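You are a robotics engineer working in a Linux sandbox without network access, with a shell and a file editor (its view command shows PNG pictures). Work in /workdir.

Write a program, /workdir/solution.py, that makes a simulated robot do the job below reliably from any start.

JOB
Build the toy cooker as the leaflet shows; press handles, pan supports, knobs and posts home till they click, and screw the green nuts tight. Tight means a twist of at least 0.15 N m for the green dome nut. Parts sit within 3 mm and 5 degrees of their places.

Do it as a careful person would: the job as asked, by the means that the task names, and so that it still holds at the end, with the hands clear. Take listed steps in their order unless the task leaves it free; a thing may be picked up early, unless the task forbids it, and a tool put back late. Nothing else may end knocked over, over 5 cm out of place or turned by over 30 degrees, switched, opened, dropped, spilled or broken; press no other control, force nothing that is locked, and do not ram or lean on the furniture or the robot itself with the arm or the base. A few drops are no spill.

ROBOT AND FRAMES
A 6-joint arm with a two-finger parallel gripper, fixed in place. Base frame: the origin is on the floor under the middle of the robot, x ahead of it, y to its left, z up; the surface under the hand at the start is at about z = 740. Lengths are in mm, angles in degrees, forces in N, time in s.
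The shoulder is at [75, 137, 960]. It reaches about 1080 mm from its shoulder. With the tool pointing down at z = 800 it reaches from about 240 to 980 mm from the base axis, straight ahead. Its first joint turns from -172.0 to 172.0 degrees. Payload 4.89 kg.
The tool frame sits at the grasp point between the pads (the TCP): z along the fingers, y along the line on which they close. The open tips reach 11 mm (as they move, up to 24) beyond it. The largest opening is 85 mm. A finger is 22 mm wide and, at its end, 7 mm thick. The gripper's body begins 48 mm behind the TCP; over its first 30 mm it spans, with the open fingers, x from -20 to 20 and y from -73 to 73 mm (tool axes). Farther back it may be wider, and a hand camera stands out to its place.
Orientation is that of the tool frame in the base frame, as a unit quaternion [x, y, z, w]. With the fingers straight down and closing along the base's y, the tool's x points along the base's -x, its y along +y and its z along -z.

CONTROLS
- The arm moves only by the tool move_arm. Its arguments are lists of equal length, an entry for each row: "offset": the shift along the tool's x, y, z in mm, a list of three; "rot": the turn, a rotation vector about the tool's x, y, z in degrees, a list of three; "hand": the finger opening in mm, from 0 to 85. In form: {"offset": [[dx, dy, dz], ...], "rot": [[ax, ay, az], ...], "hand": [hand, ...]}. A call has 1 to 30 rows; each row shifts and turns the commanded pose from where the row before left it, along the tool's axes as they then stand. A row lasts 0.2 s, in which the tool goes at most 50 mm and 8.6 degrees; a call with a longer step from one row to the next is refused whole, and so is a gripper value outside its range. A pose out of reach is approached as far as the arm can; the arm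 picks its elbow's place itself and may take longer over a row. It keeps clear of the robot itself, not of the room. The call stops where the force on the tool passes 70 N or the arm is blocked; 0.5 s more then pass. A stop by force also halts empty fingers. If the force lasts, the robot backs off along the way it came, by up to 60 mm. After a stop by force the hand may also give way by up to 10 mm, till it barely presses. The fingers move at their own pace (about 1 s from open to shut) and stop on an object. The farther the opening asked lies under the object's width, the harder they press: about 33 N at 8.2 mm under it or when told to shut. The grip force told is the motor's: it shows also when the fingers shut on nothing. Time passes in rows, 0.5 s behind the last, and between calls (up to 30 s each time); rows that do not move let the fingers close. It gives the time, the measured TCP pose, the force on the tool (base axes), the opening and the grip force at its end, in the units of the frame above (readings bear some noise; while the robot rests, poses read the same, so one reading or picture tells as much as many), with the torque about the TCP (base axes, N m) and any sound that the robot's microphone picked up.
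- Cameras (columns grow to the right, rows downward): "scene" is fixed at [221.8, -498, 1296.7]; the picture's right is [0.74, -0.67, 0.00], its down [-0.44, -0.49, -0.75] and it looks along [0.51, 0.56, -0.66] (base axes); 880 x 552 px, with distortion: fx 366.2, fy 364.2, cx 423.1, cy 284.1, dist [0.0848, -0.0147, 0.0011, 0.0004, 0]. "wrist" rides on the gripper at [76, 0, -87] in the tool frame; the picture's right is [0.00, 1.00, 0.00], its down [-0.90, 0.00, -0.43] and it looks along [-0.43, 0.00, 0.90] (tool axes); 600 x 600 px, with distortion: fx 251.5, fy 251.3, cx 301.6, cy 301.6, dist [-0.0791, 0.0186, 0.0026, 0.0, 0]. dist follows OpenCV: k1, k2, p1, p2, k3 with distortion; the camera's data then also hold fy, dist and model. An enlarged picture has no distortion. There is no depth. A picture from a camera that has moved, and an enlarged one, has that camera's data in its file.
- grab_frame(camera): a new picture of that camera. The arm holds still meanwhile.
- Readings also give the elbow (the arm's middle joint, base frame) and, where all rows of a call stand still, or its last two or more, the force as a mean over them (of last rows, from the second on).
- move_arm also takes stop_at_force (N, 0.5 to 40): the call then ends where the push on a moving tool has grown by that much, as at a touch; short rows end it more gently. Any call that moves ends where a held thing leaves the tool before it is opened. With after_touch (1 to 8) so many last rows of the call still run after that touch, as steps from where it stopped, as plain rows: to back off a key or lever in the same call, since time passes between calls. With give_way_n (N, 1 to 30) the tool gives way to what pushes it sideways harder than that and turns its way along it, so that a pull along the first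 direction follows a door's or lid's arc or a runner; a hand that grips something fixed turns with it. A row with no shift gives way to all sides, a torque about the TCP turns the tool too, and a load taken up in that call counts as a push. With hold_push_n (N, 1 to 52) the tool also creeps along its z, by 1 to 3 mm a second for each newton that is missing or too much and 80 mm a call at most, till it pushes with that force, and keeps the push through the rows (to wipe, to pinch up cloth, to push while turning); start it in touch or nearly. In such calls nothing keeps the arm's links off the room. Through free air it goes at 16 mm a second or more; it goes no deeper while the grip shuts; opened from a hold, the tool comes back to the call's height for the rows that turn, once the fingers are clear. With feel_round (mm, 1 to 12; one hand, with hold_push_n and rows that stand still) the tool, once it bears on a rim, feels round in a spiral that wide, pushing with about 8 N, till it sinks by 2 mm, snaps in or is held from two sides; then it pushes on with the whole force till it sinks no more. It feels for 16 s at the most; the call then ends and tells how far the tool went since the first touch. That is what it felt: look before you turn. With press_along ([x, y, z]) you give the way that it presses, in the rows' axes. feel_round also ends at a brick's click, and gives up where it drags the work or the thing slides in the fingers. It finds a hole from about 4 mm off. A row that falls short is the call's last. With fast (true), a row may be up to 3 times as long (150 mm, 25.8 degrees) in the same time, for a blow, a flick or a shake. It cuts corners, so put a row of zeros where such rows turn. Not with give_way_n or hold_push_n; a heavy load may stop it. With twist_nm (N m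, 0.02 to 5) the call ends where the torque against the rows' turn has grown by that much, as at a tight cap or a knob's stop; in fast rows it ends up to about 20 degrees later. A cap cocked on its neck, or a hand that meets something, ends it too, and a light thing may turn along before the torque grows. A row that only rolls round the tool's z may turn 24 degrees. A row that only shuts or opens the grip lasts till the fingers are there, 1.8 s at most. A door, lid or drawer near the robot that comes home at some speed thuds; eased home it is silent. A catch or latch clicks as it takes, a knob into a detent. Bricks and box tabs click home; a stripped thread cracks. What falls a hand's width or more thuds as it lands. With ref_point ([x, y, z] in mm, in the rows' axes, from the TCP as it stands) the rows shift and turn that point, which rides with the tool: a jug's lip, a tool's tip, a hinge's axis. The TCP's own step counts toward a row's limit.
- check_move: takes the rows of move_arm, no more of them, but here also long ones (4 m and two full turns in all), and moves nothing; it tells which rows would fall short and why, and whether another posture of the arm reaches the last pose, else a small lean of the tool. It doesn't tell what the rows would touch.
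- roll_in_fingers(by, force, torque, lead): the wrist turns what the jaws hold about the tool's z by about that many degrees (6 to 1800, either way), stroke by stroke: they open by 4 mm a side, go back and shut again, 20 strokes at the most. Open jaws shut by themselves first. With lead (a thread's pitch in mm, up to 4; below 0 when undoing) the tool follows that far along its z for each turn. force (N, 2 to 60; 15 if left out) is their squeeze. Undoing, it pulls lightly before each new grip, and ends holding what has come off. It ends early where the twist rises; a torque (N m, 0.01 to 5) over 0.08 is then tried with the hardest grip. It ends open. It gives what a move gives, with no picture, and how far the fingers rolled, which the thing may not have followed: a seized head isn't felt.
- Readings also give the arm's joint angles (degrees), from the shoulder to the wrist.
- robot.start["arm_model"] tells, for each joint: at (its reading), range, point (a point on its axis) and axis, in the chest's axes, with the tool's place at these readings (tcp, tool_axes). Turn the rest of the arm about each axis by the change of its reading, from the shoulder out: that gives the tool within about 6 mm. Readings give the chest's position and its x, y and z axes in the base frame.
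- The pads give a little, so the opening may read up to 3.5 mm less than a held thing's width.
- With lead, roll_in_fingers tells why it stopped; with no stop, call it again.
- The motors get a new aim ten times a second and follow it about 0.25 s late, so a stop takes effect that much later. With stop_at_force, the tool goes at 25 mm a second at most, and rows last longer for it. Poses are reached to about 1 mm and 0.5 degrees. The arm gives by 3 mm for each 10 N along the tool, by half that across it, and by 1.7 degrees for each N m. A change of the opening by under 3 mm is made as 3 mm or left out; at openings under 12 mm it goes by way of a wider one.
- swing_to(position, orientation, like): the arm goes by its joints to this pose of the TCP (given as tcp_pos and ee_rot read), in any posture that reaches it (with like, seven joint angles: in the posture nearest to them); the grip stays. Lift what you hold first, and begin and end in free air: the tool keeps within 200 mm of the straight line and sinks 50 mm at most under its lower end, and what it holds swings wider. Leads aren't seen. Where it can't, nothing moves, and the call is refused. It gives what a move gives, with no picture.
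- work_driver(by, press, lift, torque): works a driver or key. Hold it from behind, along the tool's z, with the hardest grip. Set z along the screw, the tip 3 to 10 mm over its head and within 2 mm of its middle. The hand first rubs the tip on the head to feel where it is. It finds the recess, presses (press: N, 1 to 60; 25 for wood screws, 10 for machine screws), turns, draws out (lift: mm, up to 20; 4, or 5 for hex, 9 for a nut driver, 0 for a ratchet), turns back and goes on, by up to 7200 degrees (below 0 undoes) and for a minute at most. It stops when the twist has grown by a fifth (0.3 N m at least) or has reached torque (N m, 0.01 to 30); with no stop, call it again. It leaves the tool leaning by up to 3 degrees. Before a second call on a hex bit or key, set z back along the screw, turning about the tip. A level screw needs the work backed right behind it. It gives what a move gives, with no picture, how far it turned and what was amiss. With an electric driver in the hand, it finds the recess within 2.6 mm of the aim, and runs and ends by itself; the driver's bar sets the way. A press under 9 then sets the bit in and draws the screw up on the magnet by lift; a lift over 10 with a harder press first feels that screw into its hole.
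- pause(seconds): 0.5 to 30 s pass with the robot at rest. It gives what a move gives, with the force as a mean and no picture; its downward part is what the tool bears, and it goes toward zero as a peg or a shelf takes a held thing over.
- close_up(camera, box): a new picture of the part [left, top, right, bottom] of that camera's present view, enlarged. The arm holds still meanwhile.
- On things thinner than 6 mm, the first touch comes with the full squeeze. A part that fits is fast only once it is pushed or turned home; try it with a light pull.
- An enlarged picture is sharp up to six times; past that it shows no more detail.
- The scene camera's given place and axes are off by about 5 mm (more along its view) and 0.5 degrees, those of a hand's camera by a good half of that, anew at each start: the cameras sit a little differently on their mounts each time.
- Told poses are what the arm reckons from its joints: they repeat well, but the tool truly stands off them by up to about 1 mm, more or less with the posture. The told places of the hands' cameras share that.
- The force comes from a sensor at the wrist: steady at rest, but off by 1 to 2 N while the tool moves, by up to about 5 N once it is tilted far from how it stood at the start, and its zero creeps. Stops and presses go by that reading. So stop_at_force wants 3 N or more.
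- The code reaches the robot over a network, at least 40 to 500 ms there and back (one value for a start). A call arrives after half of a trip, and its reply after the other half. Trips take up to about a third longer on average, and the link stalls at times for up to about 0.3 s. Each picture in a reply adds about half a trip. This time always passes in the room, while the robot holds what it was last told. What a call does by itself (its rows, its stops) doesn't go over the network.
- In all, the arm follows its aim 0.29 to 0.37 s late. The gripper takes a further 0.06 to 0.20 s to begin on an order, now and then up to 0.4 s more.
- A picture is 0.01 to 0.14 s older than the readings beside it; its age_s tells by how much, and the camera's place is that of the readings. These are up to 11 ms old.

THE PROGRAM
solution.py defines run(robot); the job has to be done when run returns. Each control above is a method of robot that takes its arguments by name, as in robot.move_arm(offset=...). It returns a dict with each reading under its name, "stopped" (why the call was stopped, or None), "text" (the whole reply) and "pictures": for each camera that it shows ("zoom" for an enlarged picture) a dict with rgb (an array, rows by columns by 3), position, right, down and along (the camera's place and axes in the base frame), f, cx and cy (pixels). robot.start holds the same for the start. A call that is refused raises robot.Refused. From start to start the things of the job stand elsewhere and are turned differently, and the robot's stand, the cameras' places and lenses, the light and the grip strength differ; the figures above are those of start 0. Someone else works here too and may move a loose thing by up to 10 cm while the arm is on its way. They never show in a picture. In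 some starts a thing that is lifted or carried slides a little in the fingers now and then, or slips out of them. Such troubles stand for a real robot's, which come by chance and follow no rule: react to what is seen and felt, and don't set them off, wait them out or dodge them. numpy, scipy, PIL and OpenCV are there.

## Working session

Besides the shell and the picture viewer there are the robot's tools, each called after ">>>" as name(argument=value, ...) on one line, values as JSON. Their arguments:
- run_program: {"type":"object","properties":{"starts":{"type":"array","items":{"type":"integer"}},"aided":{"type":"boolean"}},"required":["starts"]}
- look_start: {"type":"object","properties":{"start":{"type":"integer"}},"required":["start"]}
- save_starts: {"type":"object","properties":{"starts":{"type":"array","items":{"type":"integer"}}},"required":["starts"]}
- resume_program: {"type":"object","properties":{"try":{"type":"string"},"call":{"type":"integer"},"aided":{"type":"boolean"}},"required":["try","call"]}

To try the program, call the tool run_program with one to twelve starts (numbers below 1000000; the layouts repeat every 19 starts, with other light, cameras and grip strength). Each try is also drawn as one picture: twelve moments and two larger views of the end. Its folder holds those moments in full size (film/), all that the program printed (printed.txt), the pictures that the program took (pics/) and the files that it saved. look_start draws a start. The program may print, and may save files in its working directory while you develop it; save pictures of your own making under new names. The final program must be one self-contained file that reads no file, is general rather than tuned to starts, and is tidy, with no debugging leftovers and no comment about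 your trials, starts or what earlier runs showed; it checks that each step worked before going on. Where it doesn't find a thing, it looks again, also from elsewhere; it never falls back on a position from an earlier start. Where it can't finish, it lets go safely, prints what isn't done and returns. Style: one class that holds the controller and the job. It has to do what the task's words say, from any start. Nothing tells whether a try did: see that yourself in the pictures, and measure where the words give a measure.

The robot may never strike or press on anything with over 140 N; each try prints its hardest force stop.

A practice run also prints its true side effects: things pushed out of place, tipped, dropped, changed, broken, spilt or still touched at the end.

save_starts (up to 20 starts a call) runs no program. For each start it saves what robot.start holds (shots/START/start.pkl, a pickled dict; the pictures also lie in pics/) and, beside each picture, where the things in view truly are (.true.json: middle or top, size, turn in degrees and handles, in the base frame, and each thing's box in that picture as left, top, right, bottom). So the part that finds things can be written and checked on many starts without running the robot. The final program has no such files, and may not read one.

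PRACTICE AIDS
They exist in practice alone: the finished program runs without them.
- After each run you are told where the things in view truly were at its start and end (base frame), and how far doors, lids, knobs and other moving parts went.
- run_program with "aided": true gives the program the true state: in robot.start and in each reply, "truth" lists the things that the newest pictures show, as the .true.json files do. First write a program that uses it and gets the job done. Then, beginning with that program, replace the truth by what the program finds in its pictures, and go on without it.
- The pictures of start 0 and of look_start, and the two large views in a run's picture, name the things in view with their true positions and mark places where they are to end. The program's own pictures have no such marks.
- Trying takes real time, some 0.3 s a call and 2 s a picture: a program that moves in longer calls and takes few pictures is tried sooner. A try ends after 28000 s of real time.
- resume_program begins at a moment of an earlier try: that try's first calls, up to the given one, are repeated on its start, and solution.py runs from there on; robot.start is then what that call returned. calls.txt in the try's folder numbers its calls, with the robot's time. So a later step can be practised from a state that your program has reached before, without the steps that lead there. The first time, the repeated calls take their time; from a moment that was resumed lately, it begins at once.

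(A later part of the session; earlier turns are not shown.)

```bash
cd /workdir && cat src/10_head* src/30_arm* && cat w/build.sh w/ed.py src/dev_tail.py src/dev_run.py
```

```text
"""Builds the toy cooker from its parts, as the leaflet shows.

Lengths are in mm and angles in degrees. A pose is a 4 x 4 matrix. A shape is a list of convex
solids, each given by its corners; the same shapes serve to find things in the hand camera's
pictures and to keep the hand clear of them.
"""
import contextlib
import itertools
from types import SimpleNamespace

import cv2
import numpy as np
from scipy import ndimage
from scipy.optimize import least_squares
from scipy.spatial.transform import Rotation


def pose(x=0.0, y=0.0, z=0.0, yaw=0.0, pitch=0.0, roll=0.0):
    T = np.eye(4)
    T[:3, :3] = Rotation.from_euler("ZYX", [yaw, pitch, roll], degrees=True).as_matrix()
    T[:3, 3] = x, y, z
    return T


def twist(v):
    """The pose for a shift and a rotation vector."""
    T = np.eye(4)
    T[:3, :3] = cv2.Rodrigues(np.radians(np.asarray(v[3:], float)))[0]
    T[:3, 3] = v[:3]
    return T


def untwist(T):
    return np.r_[T[:3, 3], Rotation.from_matrix(T[:3, :3]).as_rotvec(degrees=True)]


def inverse(T):
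    S = np.eye(4)
    S[:3, :3] = T[:3, :3].T
    S[:3, 3] = -T[:3, 3] @ T[:3, :3]
    return S


def carry(T, points):
    return np.asarray(points, float) @ T[:3, :3].T + T[:3, 3]


def shifted(T, shift):
    S = T.copy()
    S[:3, 3] += shift
    return S


def yaw_of(T):
    return np.degrees(np.arctan2(T[1, 0], T[0, 0]))


def apart(A, B):
    """Distance and angle between two poses."""
    v = untwist(inverse(A) @ B)
    return np.linalg.norm(v[:3]), np.linalg.norm(v[3:])


UP = np.array([0.0, 0.0, 1.0])
DOWN = pose(pitch=180)
FAR = 90.0
WRIST_RADIUS, FOREARM_RADIUS = 46.0, 63.0


class Setback(Exception):
    """A step did not work as meant; it may work when tried again."""


class CookerBuilder:
    """The controller and the job."""

    def __init__(self, robot):
        self.robot = robot
        self.now = robot.start
        self.aim = self.tool()
        self.opening = 85.0
        self.held = None
        self.clicks = 0
        self.things = []
        self.lost = None
        self.blocked = []
        self.tours = 0
        self.surveyed = False
        self.unsure = False
        self.table = None
        self.table_z = 740.0
        self.table_colour = np.zeros(3, np.float32)
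        self.lens = robot.start["pictures"]["wrist"]
        self.mounts = [inverse(self.aim) @ self.told_camera(self.lens)]
        self.mount = self.mounts[0]
        self.mount_error = np.eye(4)
        self.clouds = {}
        self.read_arm_model(robot.start["arm_model"])

    # ------------------------------------------------------------------------------- kinematics

    def read_arm_model(self, model):
        point, axis = np.array(model["point"]), np.array(model["axis"])
        side = axis[1]
        flat = point - np.outer(point @ side, side)
        self.shoulder = np.array(self.now["chest position"]) + point[0]
        self.side_offset = (point[5] - point[0]) @ side
        self.upper_arm, self.forearm = (np.linalg.norm(flat[b] - flat[a]) for a, b in ((1, 3), (3, 4)))
        self.wrist_length = abs((point[6] - point[4]) @ axis[5])
        self.hand_length = (np.array(model["tcp"]) - point[5]) @ axis[6]
        self.joint_range = np.array(model["range"])[[0, 1, 3, 4, 5, 6]] + [4, -4]
        self.joint_range[2, 0] = 12
        self.joint_range[4] = 25, 155

    def joints_for(self, T, slack=0.0):
        """The six joint angles for a tool pose, or None if it is out of reach."""
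        x, z = T[:3, 0], T[:3, 2]
        w = T[:3, 3] - self.hand_length * z - self.shoulder
        if np.hypot(w[0], w[1]) < self.side_offset + 60:
            return None
        base = np.arctan2(w[1], w[0]) - np.arcsin(self.side_offset / np.hypot(w[0], w[1]))
        out = np.array([np.cos(base), np.sin(base), 0])
        side = np.array([-out[1], out[0], 0])
        lean = np.arctan2(z @ out, -z[2])
        back = -np.cos(lean) * out - np.sin(lean) * UP
        c = w + self.wrist_length * back
        r, h, a, b = c @ out, c[2], self.upper_arm, self.forearm
        bend = (r * r + h * h - a * a - b * b) / (2 * a * b)
        if abs(bend) > 1 + slack / 100:
            return None
        bend = np.clip(bend, -1, 1)
        elbow = np.arccos(bend)
        lift = np.arctan2(r, h) - np.arctan2(b * np.sin(elbow), a + b * bend)
        q = np.degrees([base, lift, elbow, lift + elbow + lean, np.arccos(np.clip(z @ side, -1, 1)),
                        np.arctan2(-T[:3, 1] @ back, x @ back)])
        low, high = self.joint_range.T
        return q if np.all((q >= low - slack) & (q <= high + slack)) else None

    def frames_at(self, q):
        """The poses of the elbow, the first wrist joint and the tool."""
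        elbow = pose(*self.shoulder, yaw=q[0], pitch=q[1]) @ pose(z=self.upper_arm, pitch=q[2])
        wrist = elbow @ pose(z=self.forearm, pitch=-q[3])
        tool = (wrist @ pose(self.wrist_length, self.side_offset, roll=90 - q[4]) @ DOWN
                @ pose(z=self.hand_length, yaw=q[5]))
        return elbow, wrist, tool

    # -------------------------------------------------------------------------------- clearance

    FACES = np.r_[lathe([(1, 0)], sides=12), [UP, -UP], lathe([(0.9, 0.436)], sides=4)]

    @staticmethod
    def cloud(shape, spacing=9.0):
        """Points spread over the solids of a shape."""
        points = []
        for solid in shape:
            c = solid.corners
            c = c[np.random.default_rng(0).permutation(len(c))[:24]]
            a, b = np.triu_indices(len(c), 1)
            t = np.linspace(0, 1, int(np.ptp(c, axis=0).max() / spacing) + 2)[:, None, None]
            p = (c[a] * t + c[b] * (1 - t)).reshape(-1, 3)
            points += [c, p[np.unique(np.floor(p / spacing), axis=0, return_index=True)[1]]]
        return np.concatenate(points)

    def hand_cloud(self, opening):
        key = round(opening)
        if key not in self.clouds:
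            hand = hand_shape(key)
            self.clouds[key] = np.r_[self.cloud(hand[:2], 5), self.cloud(hand[2:], 14)]
        return self.clouds[key]

    def part_cloud(self, name):
        if name not in self.clouds:
            self.clouds[name] = self.cloud(KINDS[name].shape)
        return self.clouds[name]

    def others(self, *but):
        return [thing for thing in self.things if not any(thing is other for other in but)]

    def faces(self, name):
        """For each solid of a thing, how far it reaches in each of the directions FACES."""
        if ("faces", name) not in self.clouds:
            self.clouds["faces", name] = np.array([(s.corners @ self.FACES.T).max(0) for s in bulk(name)])
        return self.clouds["faces", name]

    def gap(self, points, thing, close=False):
        """Each point's distance from a thing, up to FAR. In close work, room over its top counts
        for more, since heights are known best."""
        gaps, faces = np.full(len(points), FAR), self.faces(thing.name)
        heights = carry(inverse(thing.pose), points) @ self.FACES.T
        near = (heights - faces.max(0)).max(1) < FAR
        beyond = heights[near, None] - faces
        if close:
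            beyond[..., 12] = self.headroom(beyond[..., 12])
        gaps[near] = np.minimum(beyond.max(2).min(1), FAR)
        return gaps

    @staticmethod
    def headroom(height):
        return np.where(height > 0, 12 * height, height)

    def distance(self, points, ignore=(), close=False):
        """Each point's distance from the nearest thing or wall, up to FAR."""
        nearest = np.full(len(points), FAR)
        if self.table is not None:
            local = carry(inverse(self.table.pose), points)
            nearest = np.minimum(nearest, self.table.half[0] - local[:, 0])
            nearest = np.minimum(nearest, self.table.half[1] + 70 - abs(local[:, 1]))
        low, high = points.min(0), points.max(0)
        for thing in self.others(*ignore):
            away = np.linalg.norm(thing.pose[:3, 3] - np.clip(thing.pose[:3, 3], low, high))
            if away < KINDS[thing.name].radius + FAR:
                nearest = np.minimum(nearest, self.gap(points, thing, close))
        return nearest

    def clearance(self, T, opening, ignore=(), load=False, close=False):
        """The room round the arm and hand (and its load) at a pose; -inf if out of reach."""
        q = self.joints_for(T)
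        if q is None:
            return -np.inf
        hand = carry(T, self.hand_cloud(opening))
        behind = (hand - T[:3, 3]) @ T[:3, 2] < -30
        tips, housings = hand[~behind], hand[behind]
        if load and self.held:
            tips = np.r_[tips, carry(T @ self.held.pose, self.part_cloud(self.held.name))]
        elbow, wrist, _ = self.frames_at(q)
        links = np.r_[carry(T, np.linspace([0, 0, -200], [0, 0, -self.hand_length - 25], 3)),
                      carry(wrist, np.linspace([0, -25, 0], [0, self.side_offset, 0], 5)),
                      carry(wrist, np.linspace([-25, self.side_offset, 0], [70, self.side_offset, 0], 4)),
                      carry(elbow, np.linspace([0, 7, 90], [0, 7, self.forearm], 16))]
        arm = np.minimum(self.distance(links), links[:, 2] - self.table_z)
        arm = np.where(arm < FAR, arm - np.repeat([WRIST_RADIUS, FOREARM_RADIUS], [12, 16]), FAR)
        return min(self.distance(tips, ignore, close).min(), self.distance(housings, ignore).min(),
                   self.headroom(tips[:, 2].min() - self.table_z),
                   2 * (housings[:, 2].min() - self.table_z), arm.min())

    # ----------------------------------------------------------------------------------- motion

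    def tool(self):
        """The tool's pose as last read."""
        T = pose(*self.now["tcp_pos"])
        T[:3, :3] = Rotation.from_quat(self.now["ee_rot"]).as_matrix()
        return T

    def call(self, control, **arguments):
        """Uses a control, listens for clicks and notes when the load is lost."""
        self.now = getattr(self.robot, control)(**arguments)
        self.clicks += "snap" in self.now["text"]
        held = self.held
        if held and ("left the tool" in self.now["text"] or not self.grips(held.hold)):
            self.held, self.aim = None, self.tool()
            self.lost = self.thing(held.name, self.aim @ held.pose)
            raise Setback(f"the {held.name} slipped out of the fingers")
        return self.now

    def grips(self, hold):
        return self.now["grip_width"] > max(hold.width - 7.5, 1.5)

    def send(self, path, still=2, **options):
        """Goes through the poses of a path, a row each. With options that feel for something, it
        tells whether that stopped it."""
        path = list(path) or [self.aim]
        path += path[-1:] * still
        for first in range(0, len(path), 30):
            batch = path[first:first + 30]
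            rows = np.array([untwist(inverse(a) @ b) for a, b in zip([self.aim] + batch, batch)])
            rows = np.round(rows, 5) + 0.0
            self.call("move_arm", offset=rows[:, :3].tolist(), rot=rows[:, 3:].tolist(),
                      hand=[float(self.opening)] * len(rows), **options)
            self.aim = batch[-1]
            if self.now["stopped"] or "hold_push_n" in options:
                self.aim = self.tool()
            if self.now["stopped"] and not options:
                raise Setback("the arm was stopped")
            if self.now["stopped"] or options and "leant on" in self.now["text"]:
                return True
        return False

    @staticmethod
    def line(A, B, step=40.0):
        v = untwist(inverse(A) @ B)
        n = int(max(np.linalg.norm(v[:3]) / step, np.linalg.norm(v[3:]) / 7.5)) + 1
        return [A @ twist(v * (i + 1) / n) for i in range(n)]

    def move(self, T, step=40.0, **options):
        return self.send(self.line(self.aim, T, step), **options)

    def arc(self, A, B, step):
        """The path on which the joints turn evenly."""
        qa, qb = self.joints_for(A, slack=12), self.joints_for(B, slack=12)
        if qa is None or qb is None:
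            raise Setback("a pose is out of reach")
        for n in itertools.count(len(self.line(A, B, step))):
            path = [self.frames_at(qa + (qb - qa) * (i + 1) / n)[2] for i in range(n)]
            gaps = np.array([apart(a, b) for a, b in zip([A] + path, path)])
            if gaps[:, 0].max() <= step + 4 and gaps[:, 1].max() <= 8:
                return path

    def raised(self, T, z, pull=0.0):
        """T at the height z, drawn toward the shoulder by pull or as the reach demands."""
        inward = (self.shoulder - T[:3, 3]) * [1, 1, 0]
        for more in range(0, 240, 15):
            S = shifted(T, (z - T[2, 3]) * UP + (pull + more) * inward / np.linalg.norm(inward))
            if self.joints_for(S) is not None:
                break
        return S

    def route(self, A, B, step):
        """A path from A to B over what is in the way. A load is carried low, so that it would not
        fall far; the empty hand goes high."""
        def room(T):
            return self.clearance(T, self.opening, load=True)

        ends = min(room(A), room(B))
        far = np.linalg.norm((A - B)[:2, 3]) > 70
        wanted = 24.0 if far else np.clip(ends - 2, 4, 24)
        lowest = self.table_z + (190 if far and not self.held else 42)
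        points = self.hand_cloud(self.opening)
        if self.held:
            points = np.r_[points, carry(self.held.pose, self.part_cloud(self.held.name))]
        across, best, best_room = [A] + self.arc(A, B, step), None, -np.inf
        for pull in (0, 50, 120):
            heights = []
            for T in across:
                floor = max(min(A[2, 3], B[2, 3]), lowest - (points @ T[2, :3]).min())
                rooms = {}
                for z in floor + np.arange(0, 320, 12):
                    rooms[z] = room(self.raised(T, z, pull))
                    if rooms[z] >= wanted:
                        break
                heights.append(max(rooms, key=rooms.get))
            heights[0], heights[-1] = max(heights[0], A[2, 3]), max(heights[-1], B[2, 3])
            rows = np.arange(len(across))
            slope = 0.9 * step * np.maximum(abs(rows - rows[:, None]) - (3 if far else 1), 0)
            stops = [self.raised(T, z, pull) for T, z in zip(across, (heights - slope).max(1))]
            path = [T for a, b in zip([A] + stops, stops + [B]) if max(apart(a, b)) > 0.01
                    for T in self.line(a, b, 48)]
            least = min(map(room, path), default=ends)
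            if least > best_room:
                best, best_room = path, least
            if least >= min(ends - 3, wanted - 8):
                break
        if best_room < min(ends - 3, 4):
            raise Setback("no free way for the arm")
        return best

    def descend(self, path):
        """Goes down a path slowly, so as to stop at a touch."""
        if self.send(path, still=3, stop_at_force=10):
            self.move(shifted(self.aim, 15 * UP))
            raise Setback("something is in the way")

    def lower(self, T):
        self.descend(self.line(self.aim, T))

    def travel(self, T):
        """Goes to a pose in free air."""
        if apart(self.aim, self.tool())[0] > 2:
            self.aim = self.tool()
        path = self.route(self.aim, T, 30.0 if self.held else 40.0)
        steps = np.diff([S[:3, 3] for S in [self.aim] + path], axis=0)
        steep = -steps[:, 2] > np.linalg.norm(steps[:, :2], axis=1) + 2
        level = len(path) - np.argmin(np.r_[steep[::-1], False])
        if level:
            self.send(path[:level], still=3 * (level == len(path)))
        if level < len(path):
            self.descend(path[level:])

    def trim(self, T, within=0.5, lever=30.0):
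        """Corrects the aim till the tool, and what lies a lever's length from it, reads as being
        where the pose T has it."""
        for _ in range(7):
            miss = untwist(shifted(self.tool(), -T[:3, 3]) @ inverse(shifted(T, -T[:3, 3])))
            swing = lever * np.radians(abs(miss[5]))
            if np.linalg.norm(miss[:3] * [1, 1, 0.3]) + swing / 2 < within and max(abs(miss[3:])) < within:
                break
            error = untwist(inverse(self.tool()) @ T)
            self.move(self.aim @ twist(error * (1.0 if np.linalg.norm(error[:3]) > 1.5 else 0.6)))

    def set_fingers(self, opening):
        self.opening = float(np.clip(opening, 0, 85))
        self.send([], still=3)
        for _ in range(4):
            before = self.now["grip_width"]
            if abs(before - self.opening) < 1.5:
                break
            self.send([], still=1)
            if abs(self.now["grip_width"] - before) < 0.3:
                break
#!/bin/bash
cd /workdir; cat src/[1-8]0_*.py src/dev_tail.py "$@" > solution.py; python3 -m py_compile solution.py && wc -l solution.py
import os; os.chdir('/workdir')
def sub(p,a,b):
    p=[f'src/{f}' for f in sorted(os.listdir('src')) if f.startswith(str(p))][0]
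    s=open(p).read(); assert s.count(a)==1,(p,a,s.count(a)); open(p,'w').write(s.replace(a,b))
def func(p,name,new):
    """replaces a method"""
    import re
    p=[f'src/{f}' for f in sorted(os.listdir('src')) if f.startswith(str(p))][0]
    s=open(p).read(); m=re.search(r'^(    @staticmethod\n)?    def %s\(.*?(?=^    (def |@|# --)|\Z)'%name,s,re.S|re.M); assert m,name
    end=m.end()==len(s)
    open(p,'w').write(s[:m.start()]+(new.strip('\n')+('\n' if end else '\n\n') if new else '')+s[m.end():])


import pickle, time, base64, zlib
np.set_printoptions(precision=2, suppress=True, linewidth=200)
LOG = open('log.txt', 'w')
def _debug(self, *a):
    print('[%d %.0f]' % (self.robot.n, self.now.get('time', 0)), *a, file=LOG, flush=True)
class Counted:
    def __init__(s, robot, n=0):
        s._r = robot; s.n = n; s.start = robot.start; s.Refused = robot.Refused; s.truth = {}
        s.note(robot.start)
    def note(s, r):
        for t in r.get('truth', []) or []: s.truth[(t['name'], tuple(t['centre']))] = t
    def __getattr__(s, name):
        f = getattr(s._r, name)
        def g(**k):
            s.n += 1
            r = f(**k); s.note(r)
            print('--', s.n, name, {a: (b if a not in ('offset', 'rot', 'hand') else (len(b) if a != 'hand' else b[-1]) if a != 'offset' else np.sum(b, 0).round(1).tolist()) for a, b in k.items()}, '\n', r['text'], file=TXT, flush=True)
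            return r
        return g
TXT = open('replies.txt', 'w')
CookerBuilder.debug = _debug
def _status(self, word, T):
    self.debug(word, "off", untwist(inverse(T) @ self.tool() @ self.held.pose), "F", self.now["wrist_force"], "M", self.now["wrist_torque"],
               "w", self.now["grip_width"], "clicks", self.clicks, (self.now["stopped"] or "")[:30])
CookerBuilder.status = _status
def pack(b):
    def one(t):
        return t and dict(name=t.name, pose=t.pose, rest=[r is t.rest for r in KINDS[t.name].rests].index(True), host=t.host and t.host.name,
                    seat=None if t.seat is None else [s is t.seat for _, s in STEPS].index(True), clicked=t.clicked, examined=t.examined)
    d = {k: v for k, v in b.__dict__.items() if k not in ('robot', 'now', 'clouds', 'lens', 'things', 'lost', 'held', 'mounts', 'rng')}
    d.update(things=[one(t) for t in b.things], lost=one(b.lost), mounts=[b.mount] * 20,
             held=b.held and dict(b.held.__dict__, origin=one(b.held.origin)))
    return d
def unpack(b, d):
    b.blocked = []; b.__dict__.update(d); b.things = []
    def one(t):
        return t and SimpleNamespace(**dict(t, rest=KINDS[t['name']].rests[t['rest']], host=t['host'] and b.find(t['host']), seat=None if t['seat'] is None else STEPS[t['seat']][1]))
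    for t in d['things']: b.things.append(one(t))
    b.lost = one(d['lost']); b.held = d['held'] and SimpleNamespace(**dict(d['held'], origin=one(d['held']['origin'])))
def checkpoint(b):
    pickle.dump(pack(b), open('state_%d.pkl' % b.robot.n, 'wb'))
CookerBuilder.checkpoint = checkpoint
REC = open('rec.pkl', 'wb')
def _record(self, tag, views, name, before, after):
    pickle.dump(dict(tag=tag, call=self.robot.n, name=name, before=before, after=after, state=pack(self),
                     views=[dict(told=v.told, K=v.K, opening=v.opening) for v in views]), REC); REC.flush()
CookerBuilder.record = _record
def run(robot):
    b = CookerBuilder(Counted(robot))
    b.build()
    print('end at', b.now['time'], 'cpu', round(time.process_time()))
```

```bash
cd /workdir && cat src/50_survey* src/60_plan*
```

```text
    # ----------------------------------------------------------------- what is known of the room

    def find(self, name):
        return next((thing for thing in self.things if thing.name == name), None)

    @staticmethod
    def thing(name, T, host=None, seat=None):
        """A thing at a pose, with the way in which it rests there. It moves with its host."""
        what = KINDS[name]
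        poses = T @ what.twins
        level = poses[:, 2, :3] @ np.array([rest.pose[2, :3] for rest in what.rests]).T
        twin, rest = np.unravel_index(level.round(6).argmax(), level.shape)
        return SimpleNamespace(name=name, pose=poses[twin], rest=what.rests[rest], host=host,
                               seat=seat, clicked=False, examined=False)

    @staticmethod
    def footing(thing):
        """The frame under a thing in which its grips are given."""
        return thing.pose @ inverse(thing.rest.pose)

    def riders(self, host):
        return [thing for thing in self.things if thing.host is host]

    def shift(self, thing, T):
        """Notes a new pose for a thing, and with it for those that it bears."""
        for rider in self.riders(thing):
            rider.pose = T @ inverse(thing.pose) @ rider.pose
        thing.pose = T

    def missing(self, name):
        return KINDS[name].count - sum(thing.name == name for thing in self.things)

    def on_table(self, points, margin):
        return np.all(abs(carry(inverse(self.table.pose), points)[..., :2])
                      < self.table.half - margin, axis=-1)

    def table_region(self):
        corners = carry(self.table.pose, slab(*(2 * self.table.half + 60), 0, 0))[:, :2]
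        return corners.min(0), np.ptp(corners, axis=0)

    # ----------------------------------------------------------------------------------- survey

    def tour(self):
        """Pictures of the whole table from two rows of places high over it, other ones each time."""
        shift = (0, 45, -45)[self.tours % 3]
        self.tours += 1
        self.opening, views = 85.0, []
        for x, y, lean in ((540, -400, 0), (540, -30, 0), (540, 340, 0),
                           (770, 330, 15), (770, -30, 10), (770, -400, 15)):
            self.travel(pose(x - abs(shift), y + shift, self.table_z + 330, pitch=-lean) @ DOWN)
            views.append(self.wide_view())
        return views

    def learn_table(self, views):
        """Takes the table's colour, the commonest ahead of the robot, and its outline."""
        x, y = np.meshgrid(np.arange(520, 940, 8.0), np.arange(-560, 480, 8.0))
        grid = np.c_[x.ravel(), y.ravel(), np.full(x.size, self.table_z)]
        tints = []
        for view in views:
            uv = self.project(view, grid).astype(int)
            uv = uv[np.all((uv >= 0) & (uv < view.rgb.shape[0]), axis=1)]
            tints.append(view.tint[uv[:, 1], uv[:, 0]][~self.cover(view)[uv[:, 1], uv[:, 0]]])
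        tints = np.concatenate(tints)
        colour = np.median(tints, axis=0)
        for radius in (0.2, 0.15, 0.1, 0.1, 0.07, 0.07):
            colour = np.median(tints[np.linalg.norm((tints - colour)[:, :2], axis=1) < radius], axis=0)
        self.table_colour = self.table_colour + colour.astype(np.float32)
        for view in views:
            view.tint = view.tint - colour.astype(np.float32)
        corner, step = np.array([150.0, -1000.0]), 6.0
        chart = self.plan_view(views, "table", self.table_z, corner, (1300, 2000), step)
        labels, _ = ndimage.label(ndimage.binary_opening(chart > 0.5, iterations=2))
        sizes = np.bincount(labels.ravel(), minlength=2)
        sizes[0] = 0
        if sizes.max() < 2000:
            raise Setback("the table is not in sight")
        rows, columns = np.nonzero(sizes[labels] > 0.15 * sizes.max())
        spots = corner + step * np.c_[columns, rows]
        middle, size, angle = cv2.minAreaRect(spots.astype(np.float32))
        turns = round(angle / 90)
        self.table = SimpleNamespace(pose=pose(*middle, self.table_z, angle - 90 * turns),
                                     half=np.roll(size, turns) / 2)

    def settle(self, thing, views, T):
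        """Fits a thing that is level, and taken to be near T, to the pictures. What it bears
        counts toward the fit's worth."""
        self.shift(thing, T)
        fit = self.fit(views, thing.name, T, [8, 8, 0, 0, 0, 8], (8, 4, 2), [thing])
        self.shift(thing, fit.pose)
        for rider in self.riders(thing):
            fit.worth += self.fit(views, rider.name, rider.pose, [1, 1, 0, 0, 0, 0], (2,), [rider]).worth
        return fit

    def locate(self, fixture, views, known=True):
        """Takes anew where the body, the leaflet or the rack stands."""
        name = fixture.name
        region = (fixture.pose[:2, 3] - 330, (660, 660)) if known else None
        spots = self.spot(views, name, [fixture.rest], 2, region=region,
                          ignore=[fixture, *self.riders(fixture)])
        starts = [fixture.pose] * known + [T @ pose(yaw=yaw) for score, T in spots if score > 0.8 * spots[0][0]
                                           for yaw in ((0,) if name == "leaflet" else (0, 180))]
        before = fixture.pose
        fits = [self.settle(fixture, views, T) for T in starts]
        self.debug("locate", name, [round(s, 2) for s, _ in spots], [(f.pose[:2, 3].round(1).tolist(), round(float(yaw_of(f.pose)), 1), round(f.share, 2), f.worth) for f in fits])
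        best = max(fits, key=lambda fit: fit.worth, default=None)
        seen = best is not None and max([best.share] + [score for score, _ in spots]) > 0.3
        self.shift(fixture, best.pose if seen else before)
        return seen

    def chart_fixtures(self, views):
        self.things = []
        for name in FIXTURES:
            fixture = self.thing(name, np.eye(4))
            self.things.append(fixture)
            if name == "block":
                self.things += [self.thing(part, place, fixture) for part, place in RACKED]
            if not self.locate(fixture, views, known=False):
                raise Setback(f"the {name} is not in sight")

    def chart_parts(self, views):
        """Adds the loose parts that lie on the table in their usual ways."""
        for name in LOOSE:
            rests = KINDS[name].rests[:2 if name == "spout" else 1]
            spots = self.spot(views, name, rests, KINDS[name].count + 2)
            found = []
            for score, T in spots:
                if score > max(0.4, 0.6 * spots[0][0]):
                    thing = self.thing(name, T)
                    found.append((score + self.settle(thing, views, thing.pose).share, thing))
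            found.sort(key=lambda pair: -pair[0])
            self.debug(name, [round(s, 2) for s, _ in spots], [(t.pose[:2, 3].round().tolist(), round(yaw_of(t.pose)), round(m, 2)) for m, t in found])
            self.things += [thing for merit, thing in found[:KINDS[name].count] if merit > 0.75]

    def circle_body(self):
        """Pictures of the body from all round."""
        body = self.find("body")
        heading = self.joints_for(self.raised(shifted(DOWN, body.pose[:3, 3]), body.pose[2, 3] + 150))[0]
        views = []
        for yaw, lean in zip(range(-150, 151, 60), (0, 22, -15, 22, -15, 0)):
            for share in (1, 0.5, 0):
                T = (pose(*body.pose[:3, 3], yaw=heading + yaw, pitch=180 + share * lean)
                     @ pose(x=-70, z=-150))
                if self.clearance(T, self.opening) > 30:
                    self.travel(T)
                    views.append(self.wide_view())
                    break
        return views

    def calibrate(self, views):
        """Finds how the hand camera sits on its mount: so that all pictures agree on the body."""
        body = self.find("body")
        marks = np.concatenate([slab(300 * k, 190 * k, 0, 0)[::2] for k in (0.3, 0.8)])
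        guesses = []
        for view in views:
            spots = self.spot([view], "body", [body.rest], 1, region=(body.pose[:2, 3] - 240, (480, 480)),
                              ignore=[body])
            T = spots[0][1] if spots else body.pose
            ray = T[:3, 3] - self.camera(view)[:3, 3]
            guesses.append([shifted(T, share * ray) for share in (0, -0.05, 0.05)])
        for reaches in ((8, 4, 2), (3, 1.5, 1.0)):
            fits = [max((self.fit([view], "body", T, [6, 6, 8, 1.5, 1.5, 2], reaches, [body]) for T in starts),
                        key=lambda fit: fit.share) for view, starts in zip(views, guesses)]
            seen = [(view, self.project(view, carry(fit.pose, marks)))
                    for view, fit in zip(views, fits) if fit.share > 0.6]
            self.debug("calibration shares", [round(f.share, 2) for f in fits])
            if len(seen) < 4:
                raise Setback("the body is not where it was seen")

            def misfit(v):
                self.mount_error = twist(v[:6])
                points = carry(pose(*v[6:]), marks)
                return np.concatenate([(self.project(view, points) - uv).ravel() / 0.3
                                       for view, uv in seen] + [v[:6] / [3, 3, 8, 0.5, 0.5, 0.5]])

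            start = np.r_[untwist(self.mount_error), body.pose[:3, 3], yaw_of(body.pose)]
            answer = least_squares(misfit, start, loss="soft_l1", f_scale=2.0).x
            scatter = 0.3 * np.std(misfit(answer)[:-6])
            self.debug("mount", answer.round(2), "rms px", round(scatter, 2))
            if scatter > 1.5:
                raise Setback("the pictures of the body disagree")
            body.pose = pose(*answer[6:])
            guesses = [[body.pose]] * len(views)
        self.table_z = body.pose[2, 3] - body.rest.pose[2, 3]

    def survey(self):
        """Finds the table and the large things, calibrates the camera, then finds the parts."""
        self.mount_error = np.eye(4)
        views = self.tour()
        self.learn_table(views)
        self.chart_fixtures(views)
        self.calibrate(self.circle_body())
        body = self.find("body").pose
        self.chart_fixtures(views)
        moved = apart(body, self.find("body").pose)[0] > 5
        self.find("body").pose = body
        self.chart_parts(views)
        self.surveyed, self.unsure = True, moved or any(map(self.missing, KINDS))

    # ------------------------------------------------------------- looking for what has strayed

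    def shows(self, views, thing):
        """Whether the pictures show a thing's paint where it is thought to be."""
        what, painted, filled = KINDS[thing.name], 0, 1e-6
        for view in views:
            inside = self.silhouette(view, thing.pose, [s for s in what.shape if s.paint == what.paint]) > 0
            inside &= ~self.cover(view, self.maskers(None, self.table_z + 40, [thing]))
            painted, filled = painted + self.painted(view, what.paint)[inside].sum(), filled + inside.sum()
        self.debug("shows", thing.name, round(painted / filled, 2), round(filled))
        return painted > 0.42 * filled

    def look_round(self, point, span):
        """Enlarged pictures, from sides far apart, of what lies round a point."""
        poses = [pose(*point, yaw=yaw, pitch=lean) @ DOWN @ pose(yaw=roll) @ pose(x=-15, z=-95 - 0.45 * span)
                 for lean, yaws in ((0, 1), (18, 8), (36, 8)) for yaw in range(0, 360, 360 // yaws)
                 for roll in range(0, 360, 60)]
        poses = [T for T in poses if self.clearance(T, self.opening) > 25]
        eyes = np.array([carry(T, self.mount[:3, 3]) for T in poses]).reshape(-1, 3)
        ways = (eyes - point) / np.linalg.norm(eyes - point, axis=1, keepdims=True)
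        ball = point + 0.25 * span * np.r_[lathe([(1, 0)], sides=6), [UP]]
        merit = (np.array([-self.hidden(eye, ball).mean() for eye in eyes]) - (ways[:, 2] < 0.72)
                 - np.array([abs(self.joints_for(T)[5]) for T in poses]) / 900)
        novelty, views = 2 * ways[:, 2], []
        for _ in range(min(4, len(poses))):
            best = np.argmax(merit + novelty)
            novelty = np.minimum(novelty, np.linalg.norm(ways - ways[best], axis=1))
            self.travel(poses[best])
            views.append(self.close_view([point], 0.6 * span + 22))
        return views

    def likely_poses(self, views, name, T):
        """The poses in which a thing would best fill the patches of its paint round the pose T."""
        what, shrink = KINDS[name], 5
        own = [s for s in what.shape if s.paint == what.paint]
        centre = self.cloud(own).mean(0)
        point, patches, rays = carry(T, centre), [], []
        for view in views:
            z = carry(T, what.corners)[:, 2].min() + 8 if what.paint == "wood" else np.inf
            free = ~self.cover(view, self.maskers(what.paint, z))[::shrink, ::shrink]
            labels, _ = ndimage.label(self.painted(view, what.paint)[::shrink, ::shrink] & free)
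            near = self.silhouette(view, pose(*point), solids(None, *tube([0 * UP] * 2, what.span / 2 + 8)), shrink)
            sizes = np.bincount(labels[near > 0], minlength=2)[1:]
            if sizes.max() > 40:
                patch = np.isin(labels, 1 + np.flatnonzero(sizes > 0.25 * sizes.max()))
                pixel = np.r_[shrink * np.argwhere(patch).mean(0)[::-1], 1]
                way = self.camera(view)[:3, :3] @ np.linalg.solve(view.K, pixel)
                rays.append((np.eye(3) - np.outer(way, way) / (way @ way), self.camera(view)[:3, 3]))
                patches.append((view, patch, free))
        if len(rays) < 2:
            return []
        point = np.linalg.solve(sum(P for P, _ in rays) + 1e-3 * np.eye(3),
                                sum(P @ eye for P, eye in rays) + 1e-3 * point)

        def overlap(S):
            fills = [(self.silhouette(view, S, own, shrink) > 0) & free for view, _, free in patches]
            return sum((fill & patch).sum() / (fill | patch).sum() for fill, (_, patch, _) in zip(fills, patches))

        def best(turns, most):
            poses = [shifted(S, point - carry(S, centre)) for S in turns]
            return sorted(poses, key=overlap, reverse=True)[:most]

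        tumbled = [twist(np.r_[0, 0, 0, v]) for v in Rotation.random(240, random_state=0).as_rotvec(degrees=True)]
        return (best(tumbled, 3) + [S for rest in what.rests
                                    for S in best([pose(yaw=yaw) @ rest.pose for yaw in range(0, 360, 10)], 2)])

    def slots(self, name):
        """The free places that are meant for a kind of thing: (host, place) pairs."""
        return [(host, place) for host, places in ((self.find("body"), STEPS), (self.find("block"), RACKED))
                for part, place in places if part == name
                and not any(t.seat is place or t.name == name and self.slip(t, host.pose @ place)[0] < 10
                            for t in self.things)]

    @staticmethod
    def slip(thing, T):
        """How far a thing is off a pose: sideways, upward and in angle."""
        poses = inverse(T) @ thing.pose @ KINDS[thing.name].twins
        off = poses[np.trace(poses, axis1=1, axis2=2).argmax()]
        return np.linalg.norm(off[:2, 3]), off[2, 3], apart(np.eye(4), off)[1]

    def examine(self, name, T):
        """Looks closely for a thing near the pose T, however it lies, and notes it if it is there."""
        what = KINDS[name]
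        views = self.look_round(carry(T, what.middle), what.span)
        slots = [(host, place) for host, place in self.slots(name) if apart(host.pose @ place, T)[0] < 80]
        starts = [T] + [host.pose @ place for host, place in slots] + self.likely_poses(views, name, T)
        fits = [self.fit(views, name, S, [5, 5, 5, 12, 12, 12], (6, 3, 1.5)) for S in starts]
        self.debug("examine", name, [(round(f.share, 2), f.worth, round(float(f.pose[2, 2]), 2)) for f in fits])
        best = max(fits, key=lambda fit: fit.worth)
        best = self.fit(views, name, best.pose, [2, 2, 2, 4, 4, 4], (2, 1))
        self.record("examine", views, name, T, best.pose)
        if best.share < 0.35:
            return False
        thing = self.thing(name, best.pose)
        base = self.footing(thing)
        for z in (self.table_z, self.find("body").pose[2, 3]):
            if base[2, 2] > 0.99 and abs(base[2, 3] - z) < 3:
                thing.pose = pose(*base[:2, 3], z, yaw_of(base)) @ thing.rest.pose
        cloud = carry(thing.pose, self.part_cloud(name))
        for host in (self.find("body"), self.find("block")):
            if cloud[:, 2].min() > self.table_z + 3 and self.gap(cloud, host).min() < 15:
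                thing.host = host
        for host, place in slots:
            aside, height, angle = self.slip(thing, host.pose @ place)
            if host.name == "body" and aside < 2 + what.span / 50 and angle < 5 and height < (7 if name == "nut" else 3):
                thing.host, thing.seat = host, place
        thing.examined = True
        self.debug("found", name, thing.pose[:3, 3], "rest", [r is thing.rest for r in what.rests].index(True), "tilt", np.degrees(np.arccos(min(base[2, 2], 1))).round(1), "z", round(base[2, 3] - self.table_z, 1), "share", round(best.share, 2), thing.host and thing.host.name, thing.seat is not None)
        self.things.append(thing)
        return True

    def seek(self, name, views):
        """Examines the places where the pictures show something like a thing that is missing,
        and the one where it was last."""
        what, body = KINDS[name], self.find("body")
        spots = self.spot(views, name, what.rests[::-1], 3)
        spots += [(score, T) for score, T in
                  self.spot(views, name, what.rests[::-1], 2, body.pose[2, 3] - self.table_z,
                            (body.pose[:2, 3] - 220, (440, 440))) if self.gap(T[None, :3, 3], body)[0] < 25]
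        if self.lost and self.lost.name == name:
            spots.append((0.5, self.lost.pose))
        spots += [(0.2, host.pose @ place) for host, place in self.slots(name) if what.paint == "wood"]
        spots.sort(key=lambda pair: -pair[0])
        self.debug("seek", name, [(round(s, 2), T[:3, 3].round().tolist()) for s, T in spots])
        return any(self.examine(name, T) for _, T in spots[:4])

    def take_stock(self):
        """Looks whether everything is where it is thought to be, and seeks what is not."""
        views = self.tour()
        for name in FIXTURES:
            if not self.locate(self.find(name), views) and name == "body":
                raise Setback("the body is not in sight")
        self.things = [t for t in self.things if t.name in FIXTURES or t.host or t.name == "panel"
                       or self.shows(views, t)]
        for name in KINDS:
            while self.missing(name) and self.seek(name, views):
                pass
        self.lost, self.unsure = None, False

    # --------------------------------------------------------------------------------- planning

    def lookout(self, thing, T):
        """The pose back from a grip at which the finger tips are clear over the thing."""
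        top = carry(thing.pose, self.part_cloud(thing.name))[:, 2].max()
        return T @ pose(z=-max(55, (top + 40 - T[2, 3]) / max(-T[2, 2], 0.4)))

    def room_along(self, poses, opening, ignore=()):
        room = np.inf
        for T in poses:
            if room > 0:
                room = min(room, self.clearance(T, opening, ignore, close=True))
        return room

    def room_to_take(self, thing, hold, ignore=()):
        T = self.footing(thing) @ hold.approach
        room = self.room_along((T, self.lookout(thing, T), shifted(T, 30 * UP)), hold.ajar, [thing, *ignore])
        if room > 0 and hold.skew:
            own = self.gap(carry(T, self.hand_cloud(hold.ajar)), thing).min()
            room = room if own > 3 else min(room, own)
        return room

    def best_seat(self, name, seat, load, ajar):
        """Of the turns that give the same seat, the one with most room for the hand, which
        bears the part at the pose load; and that room."""
        what, body = KINDS[name], self.find("body")
        best, best_room, best_score = None, -np.inf, -np.inf
        for yaw in range(0, 360, what.turn or 15):
            place = seat @ pose(yaw=yaw)
            T = body.pose @ place @ inverse(load)
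            room = self.room_along((T, shifted(T, (what.entry + 25) * UP), T @ pose(z=-28)), ajar)
            if room > 0:
                score = min(room, 15) - abs(self.joints_for(T)[5]) / 60
                if score > best_score:
                    best, best_room, best_score = place, room, score
        return best, best_room

    def seat_grips(self, name, rest, seat, need, dearest):
        """The grips with which a part that rests so can be brought to its seat."""
        rooms, good = {}, []
        for hold in () if rest.tips else rest.holds:
            if hold.cost > dearest or hold.skew or (name == "nut" and hold.lean):
                continue
            key = (hold.width, hold.lean, hold.cost if KINDS[name].turn < 180 else id(hold))
            if key not in rooms:
                rooms[key] = self.best_seat(name, seat, inverse(hold.pose) @ rest.pose, hold.ajar)[1]
            if rooms[key] >= need:
                good.append(hold)
        return good

    def best_grip(self, thing, holds, need, ignore=()):
        """Of these grips, the plainest and roomiest that the thing's place allows, or None."""
        best, best_score = None, -np.inf
        for hold in sorted(holds, key=lambda h: h.cost):
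            if 13 - hold.cost <= best_score:
                break
            room = self.room_to_take(thing, hold, ignore)
            if room >= need:
                T = self.footing(thing) @ hold.approach
                tried = sum(np.linalg.norm((T - S)[:3, 3]) + 60 * np.linalg.norm((T - S)[:3, 2])
                            + 60 * np.linalg.norm(np.cross(T[:3, 1], S[:3, 1])) < 20 for S in self.blocked)
                score = (min(room, 24) / 4 + 0.7 * min(room, 10) - hold.cost
                         - abs(self.joints_for(T)[5]) / 200 - 20 * tried)
                if score > best_score:
                    best, best_score = hold, score
        return best

    def layby(self, thing, hold, serving):
        """A pose on the free table into which a grip can lay a thing, and in which it can be taken
        in one of the grips that serving gives for its new rest."""
        name, load = thing.name, inverse(hold.pose) @ thing.rest.pose
        turned = hold.pose @ pose(pitch=-hold.turn) @ load
        corners = carry(turned, KINDS[name].corners)
        stance = shifted(turned, -np.r_[corners[:, :2].mean(0), corners[:, 2].min()])
        holds = serving(self.thing(name, stance).rest)
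        x, y = np.meshgrid(np.arange(350, 900, 25.0), np.arange(-700, 700, 25.0))
        spots = np.c_[x.ravel(), y.ravel(), np.full(x.size, self.table_z + 5)]
        reach = np.linalg.norm((spots - self.shoulder)[:, :2], axis=1)
        spots = spots[self.on_table(spots, 70) & (reach > 420) & (reach < 830)]
        worth = self.distance(spots, [thing]).clip(max=70) - np.linalg.norm(spots - thing.pose[:3, 3], axis=1) / 30
        yaws = yaw_of(self.footing(thing)) + hold.skew + np.array(sorted(range(-180, 180, 20), key=abs))
        topples = abs(hold.turn) > 90
        for _ in range(16 if holds else 0):
            spot = spots[worth.argmax()]
            worth[np.linalg.norm(spots - spot, axis=1) < 70] = -np.inf
            for yaw in yaws:
                T = pose(*spot[:2], self.table_z, yaw) @ stance
                cloud, tool = carry(T, self.part_cloud(name)), T @ inverse(load)
                if (self.on_table(cloud, 30 + 50 * topples).all()
                        and self.distance(cloud, [thing]).min() > 20 + 25 * topples
                        and self.room_along((tool, tool @ pose(z=-60), shifted(tool, 30 * UP)),
                                            hold.ajar, [thing]) > 10
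                        and (topples or self.best_grip(self.thing(name, T), holds, 12, [thing]))):
                    return T
        return None

    def plan(self, thing, seat):
        """A grip for a part, and where to lay it down first if no grip serves both its place
        and its seat; None if there is no way."""
        name, rest = thing.name, thing.rest
        standing = name in ("post", "panel") and rest is KINDS[name].rests[0]
        for need, dearest, tight in ((5.0, 5, False), (3.0, 25, False), (3.0, 25, True)):
            def serving(rest):
                return rest.tips or self.seat_grips(name, rest, seat, need / 2, dearest)

            ways = [cramped([*rest.holds, *rest.spares])] if tight else [serving(rest), rest.holds]
            for holds in ways[:not tight] if standing else ways:
                hold = self.best_grip(thing, holds, need)
                if hold and holds is ways[0] and not (tight or rest.tips):
                    return SimpleNamespace(thing=thing, hold=hold, layby=None)
                layby = self.layby(thing, hold, serving) if hold else None
                if layby is not None:
                    return SimpleNamespace(thing=thing, hold=hold, layby=layby)
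        return None
```

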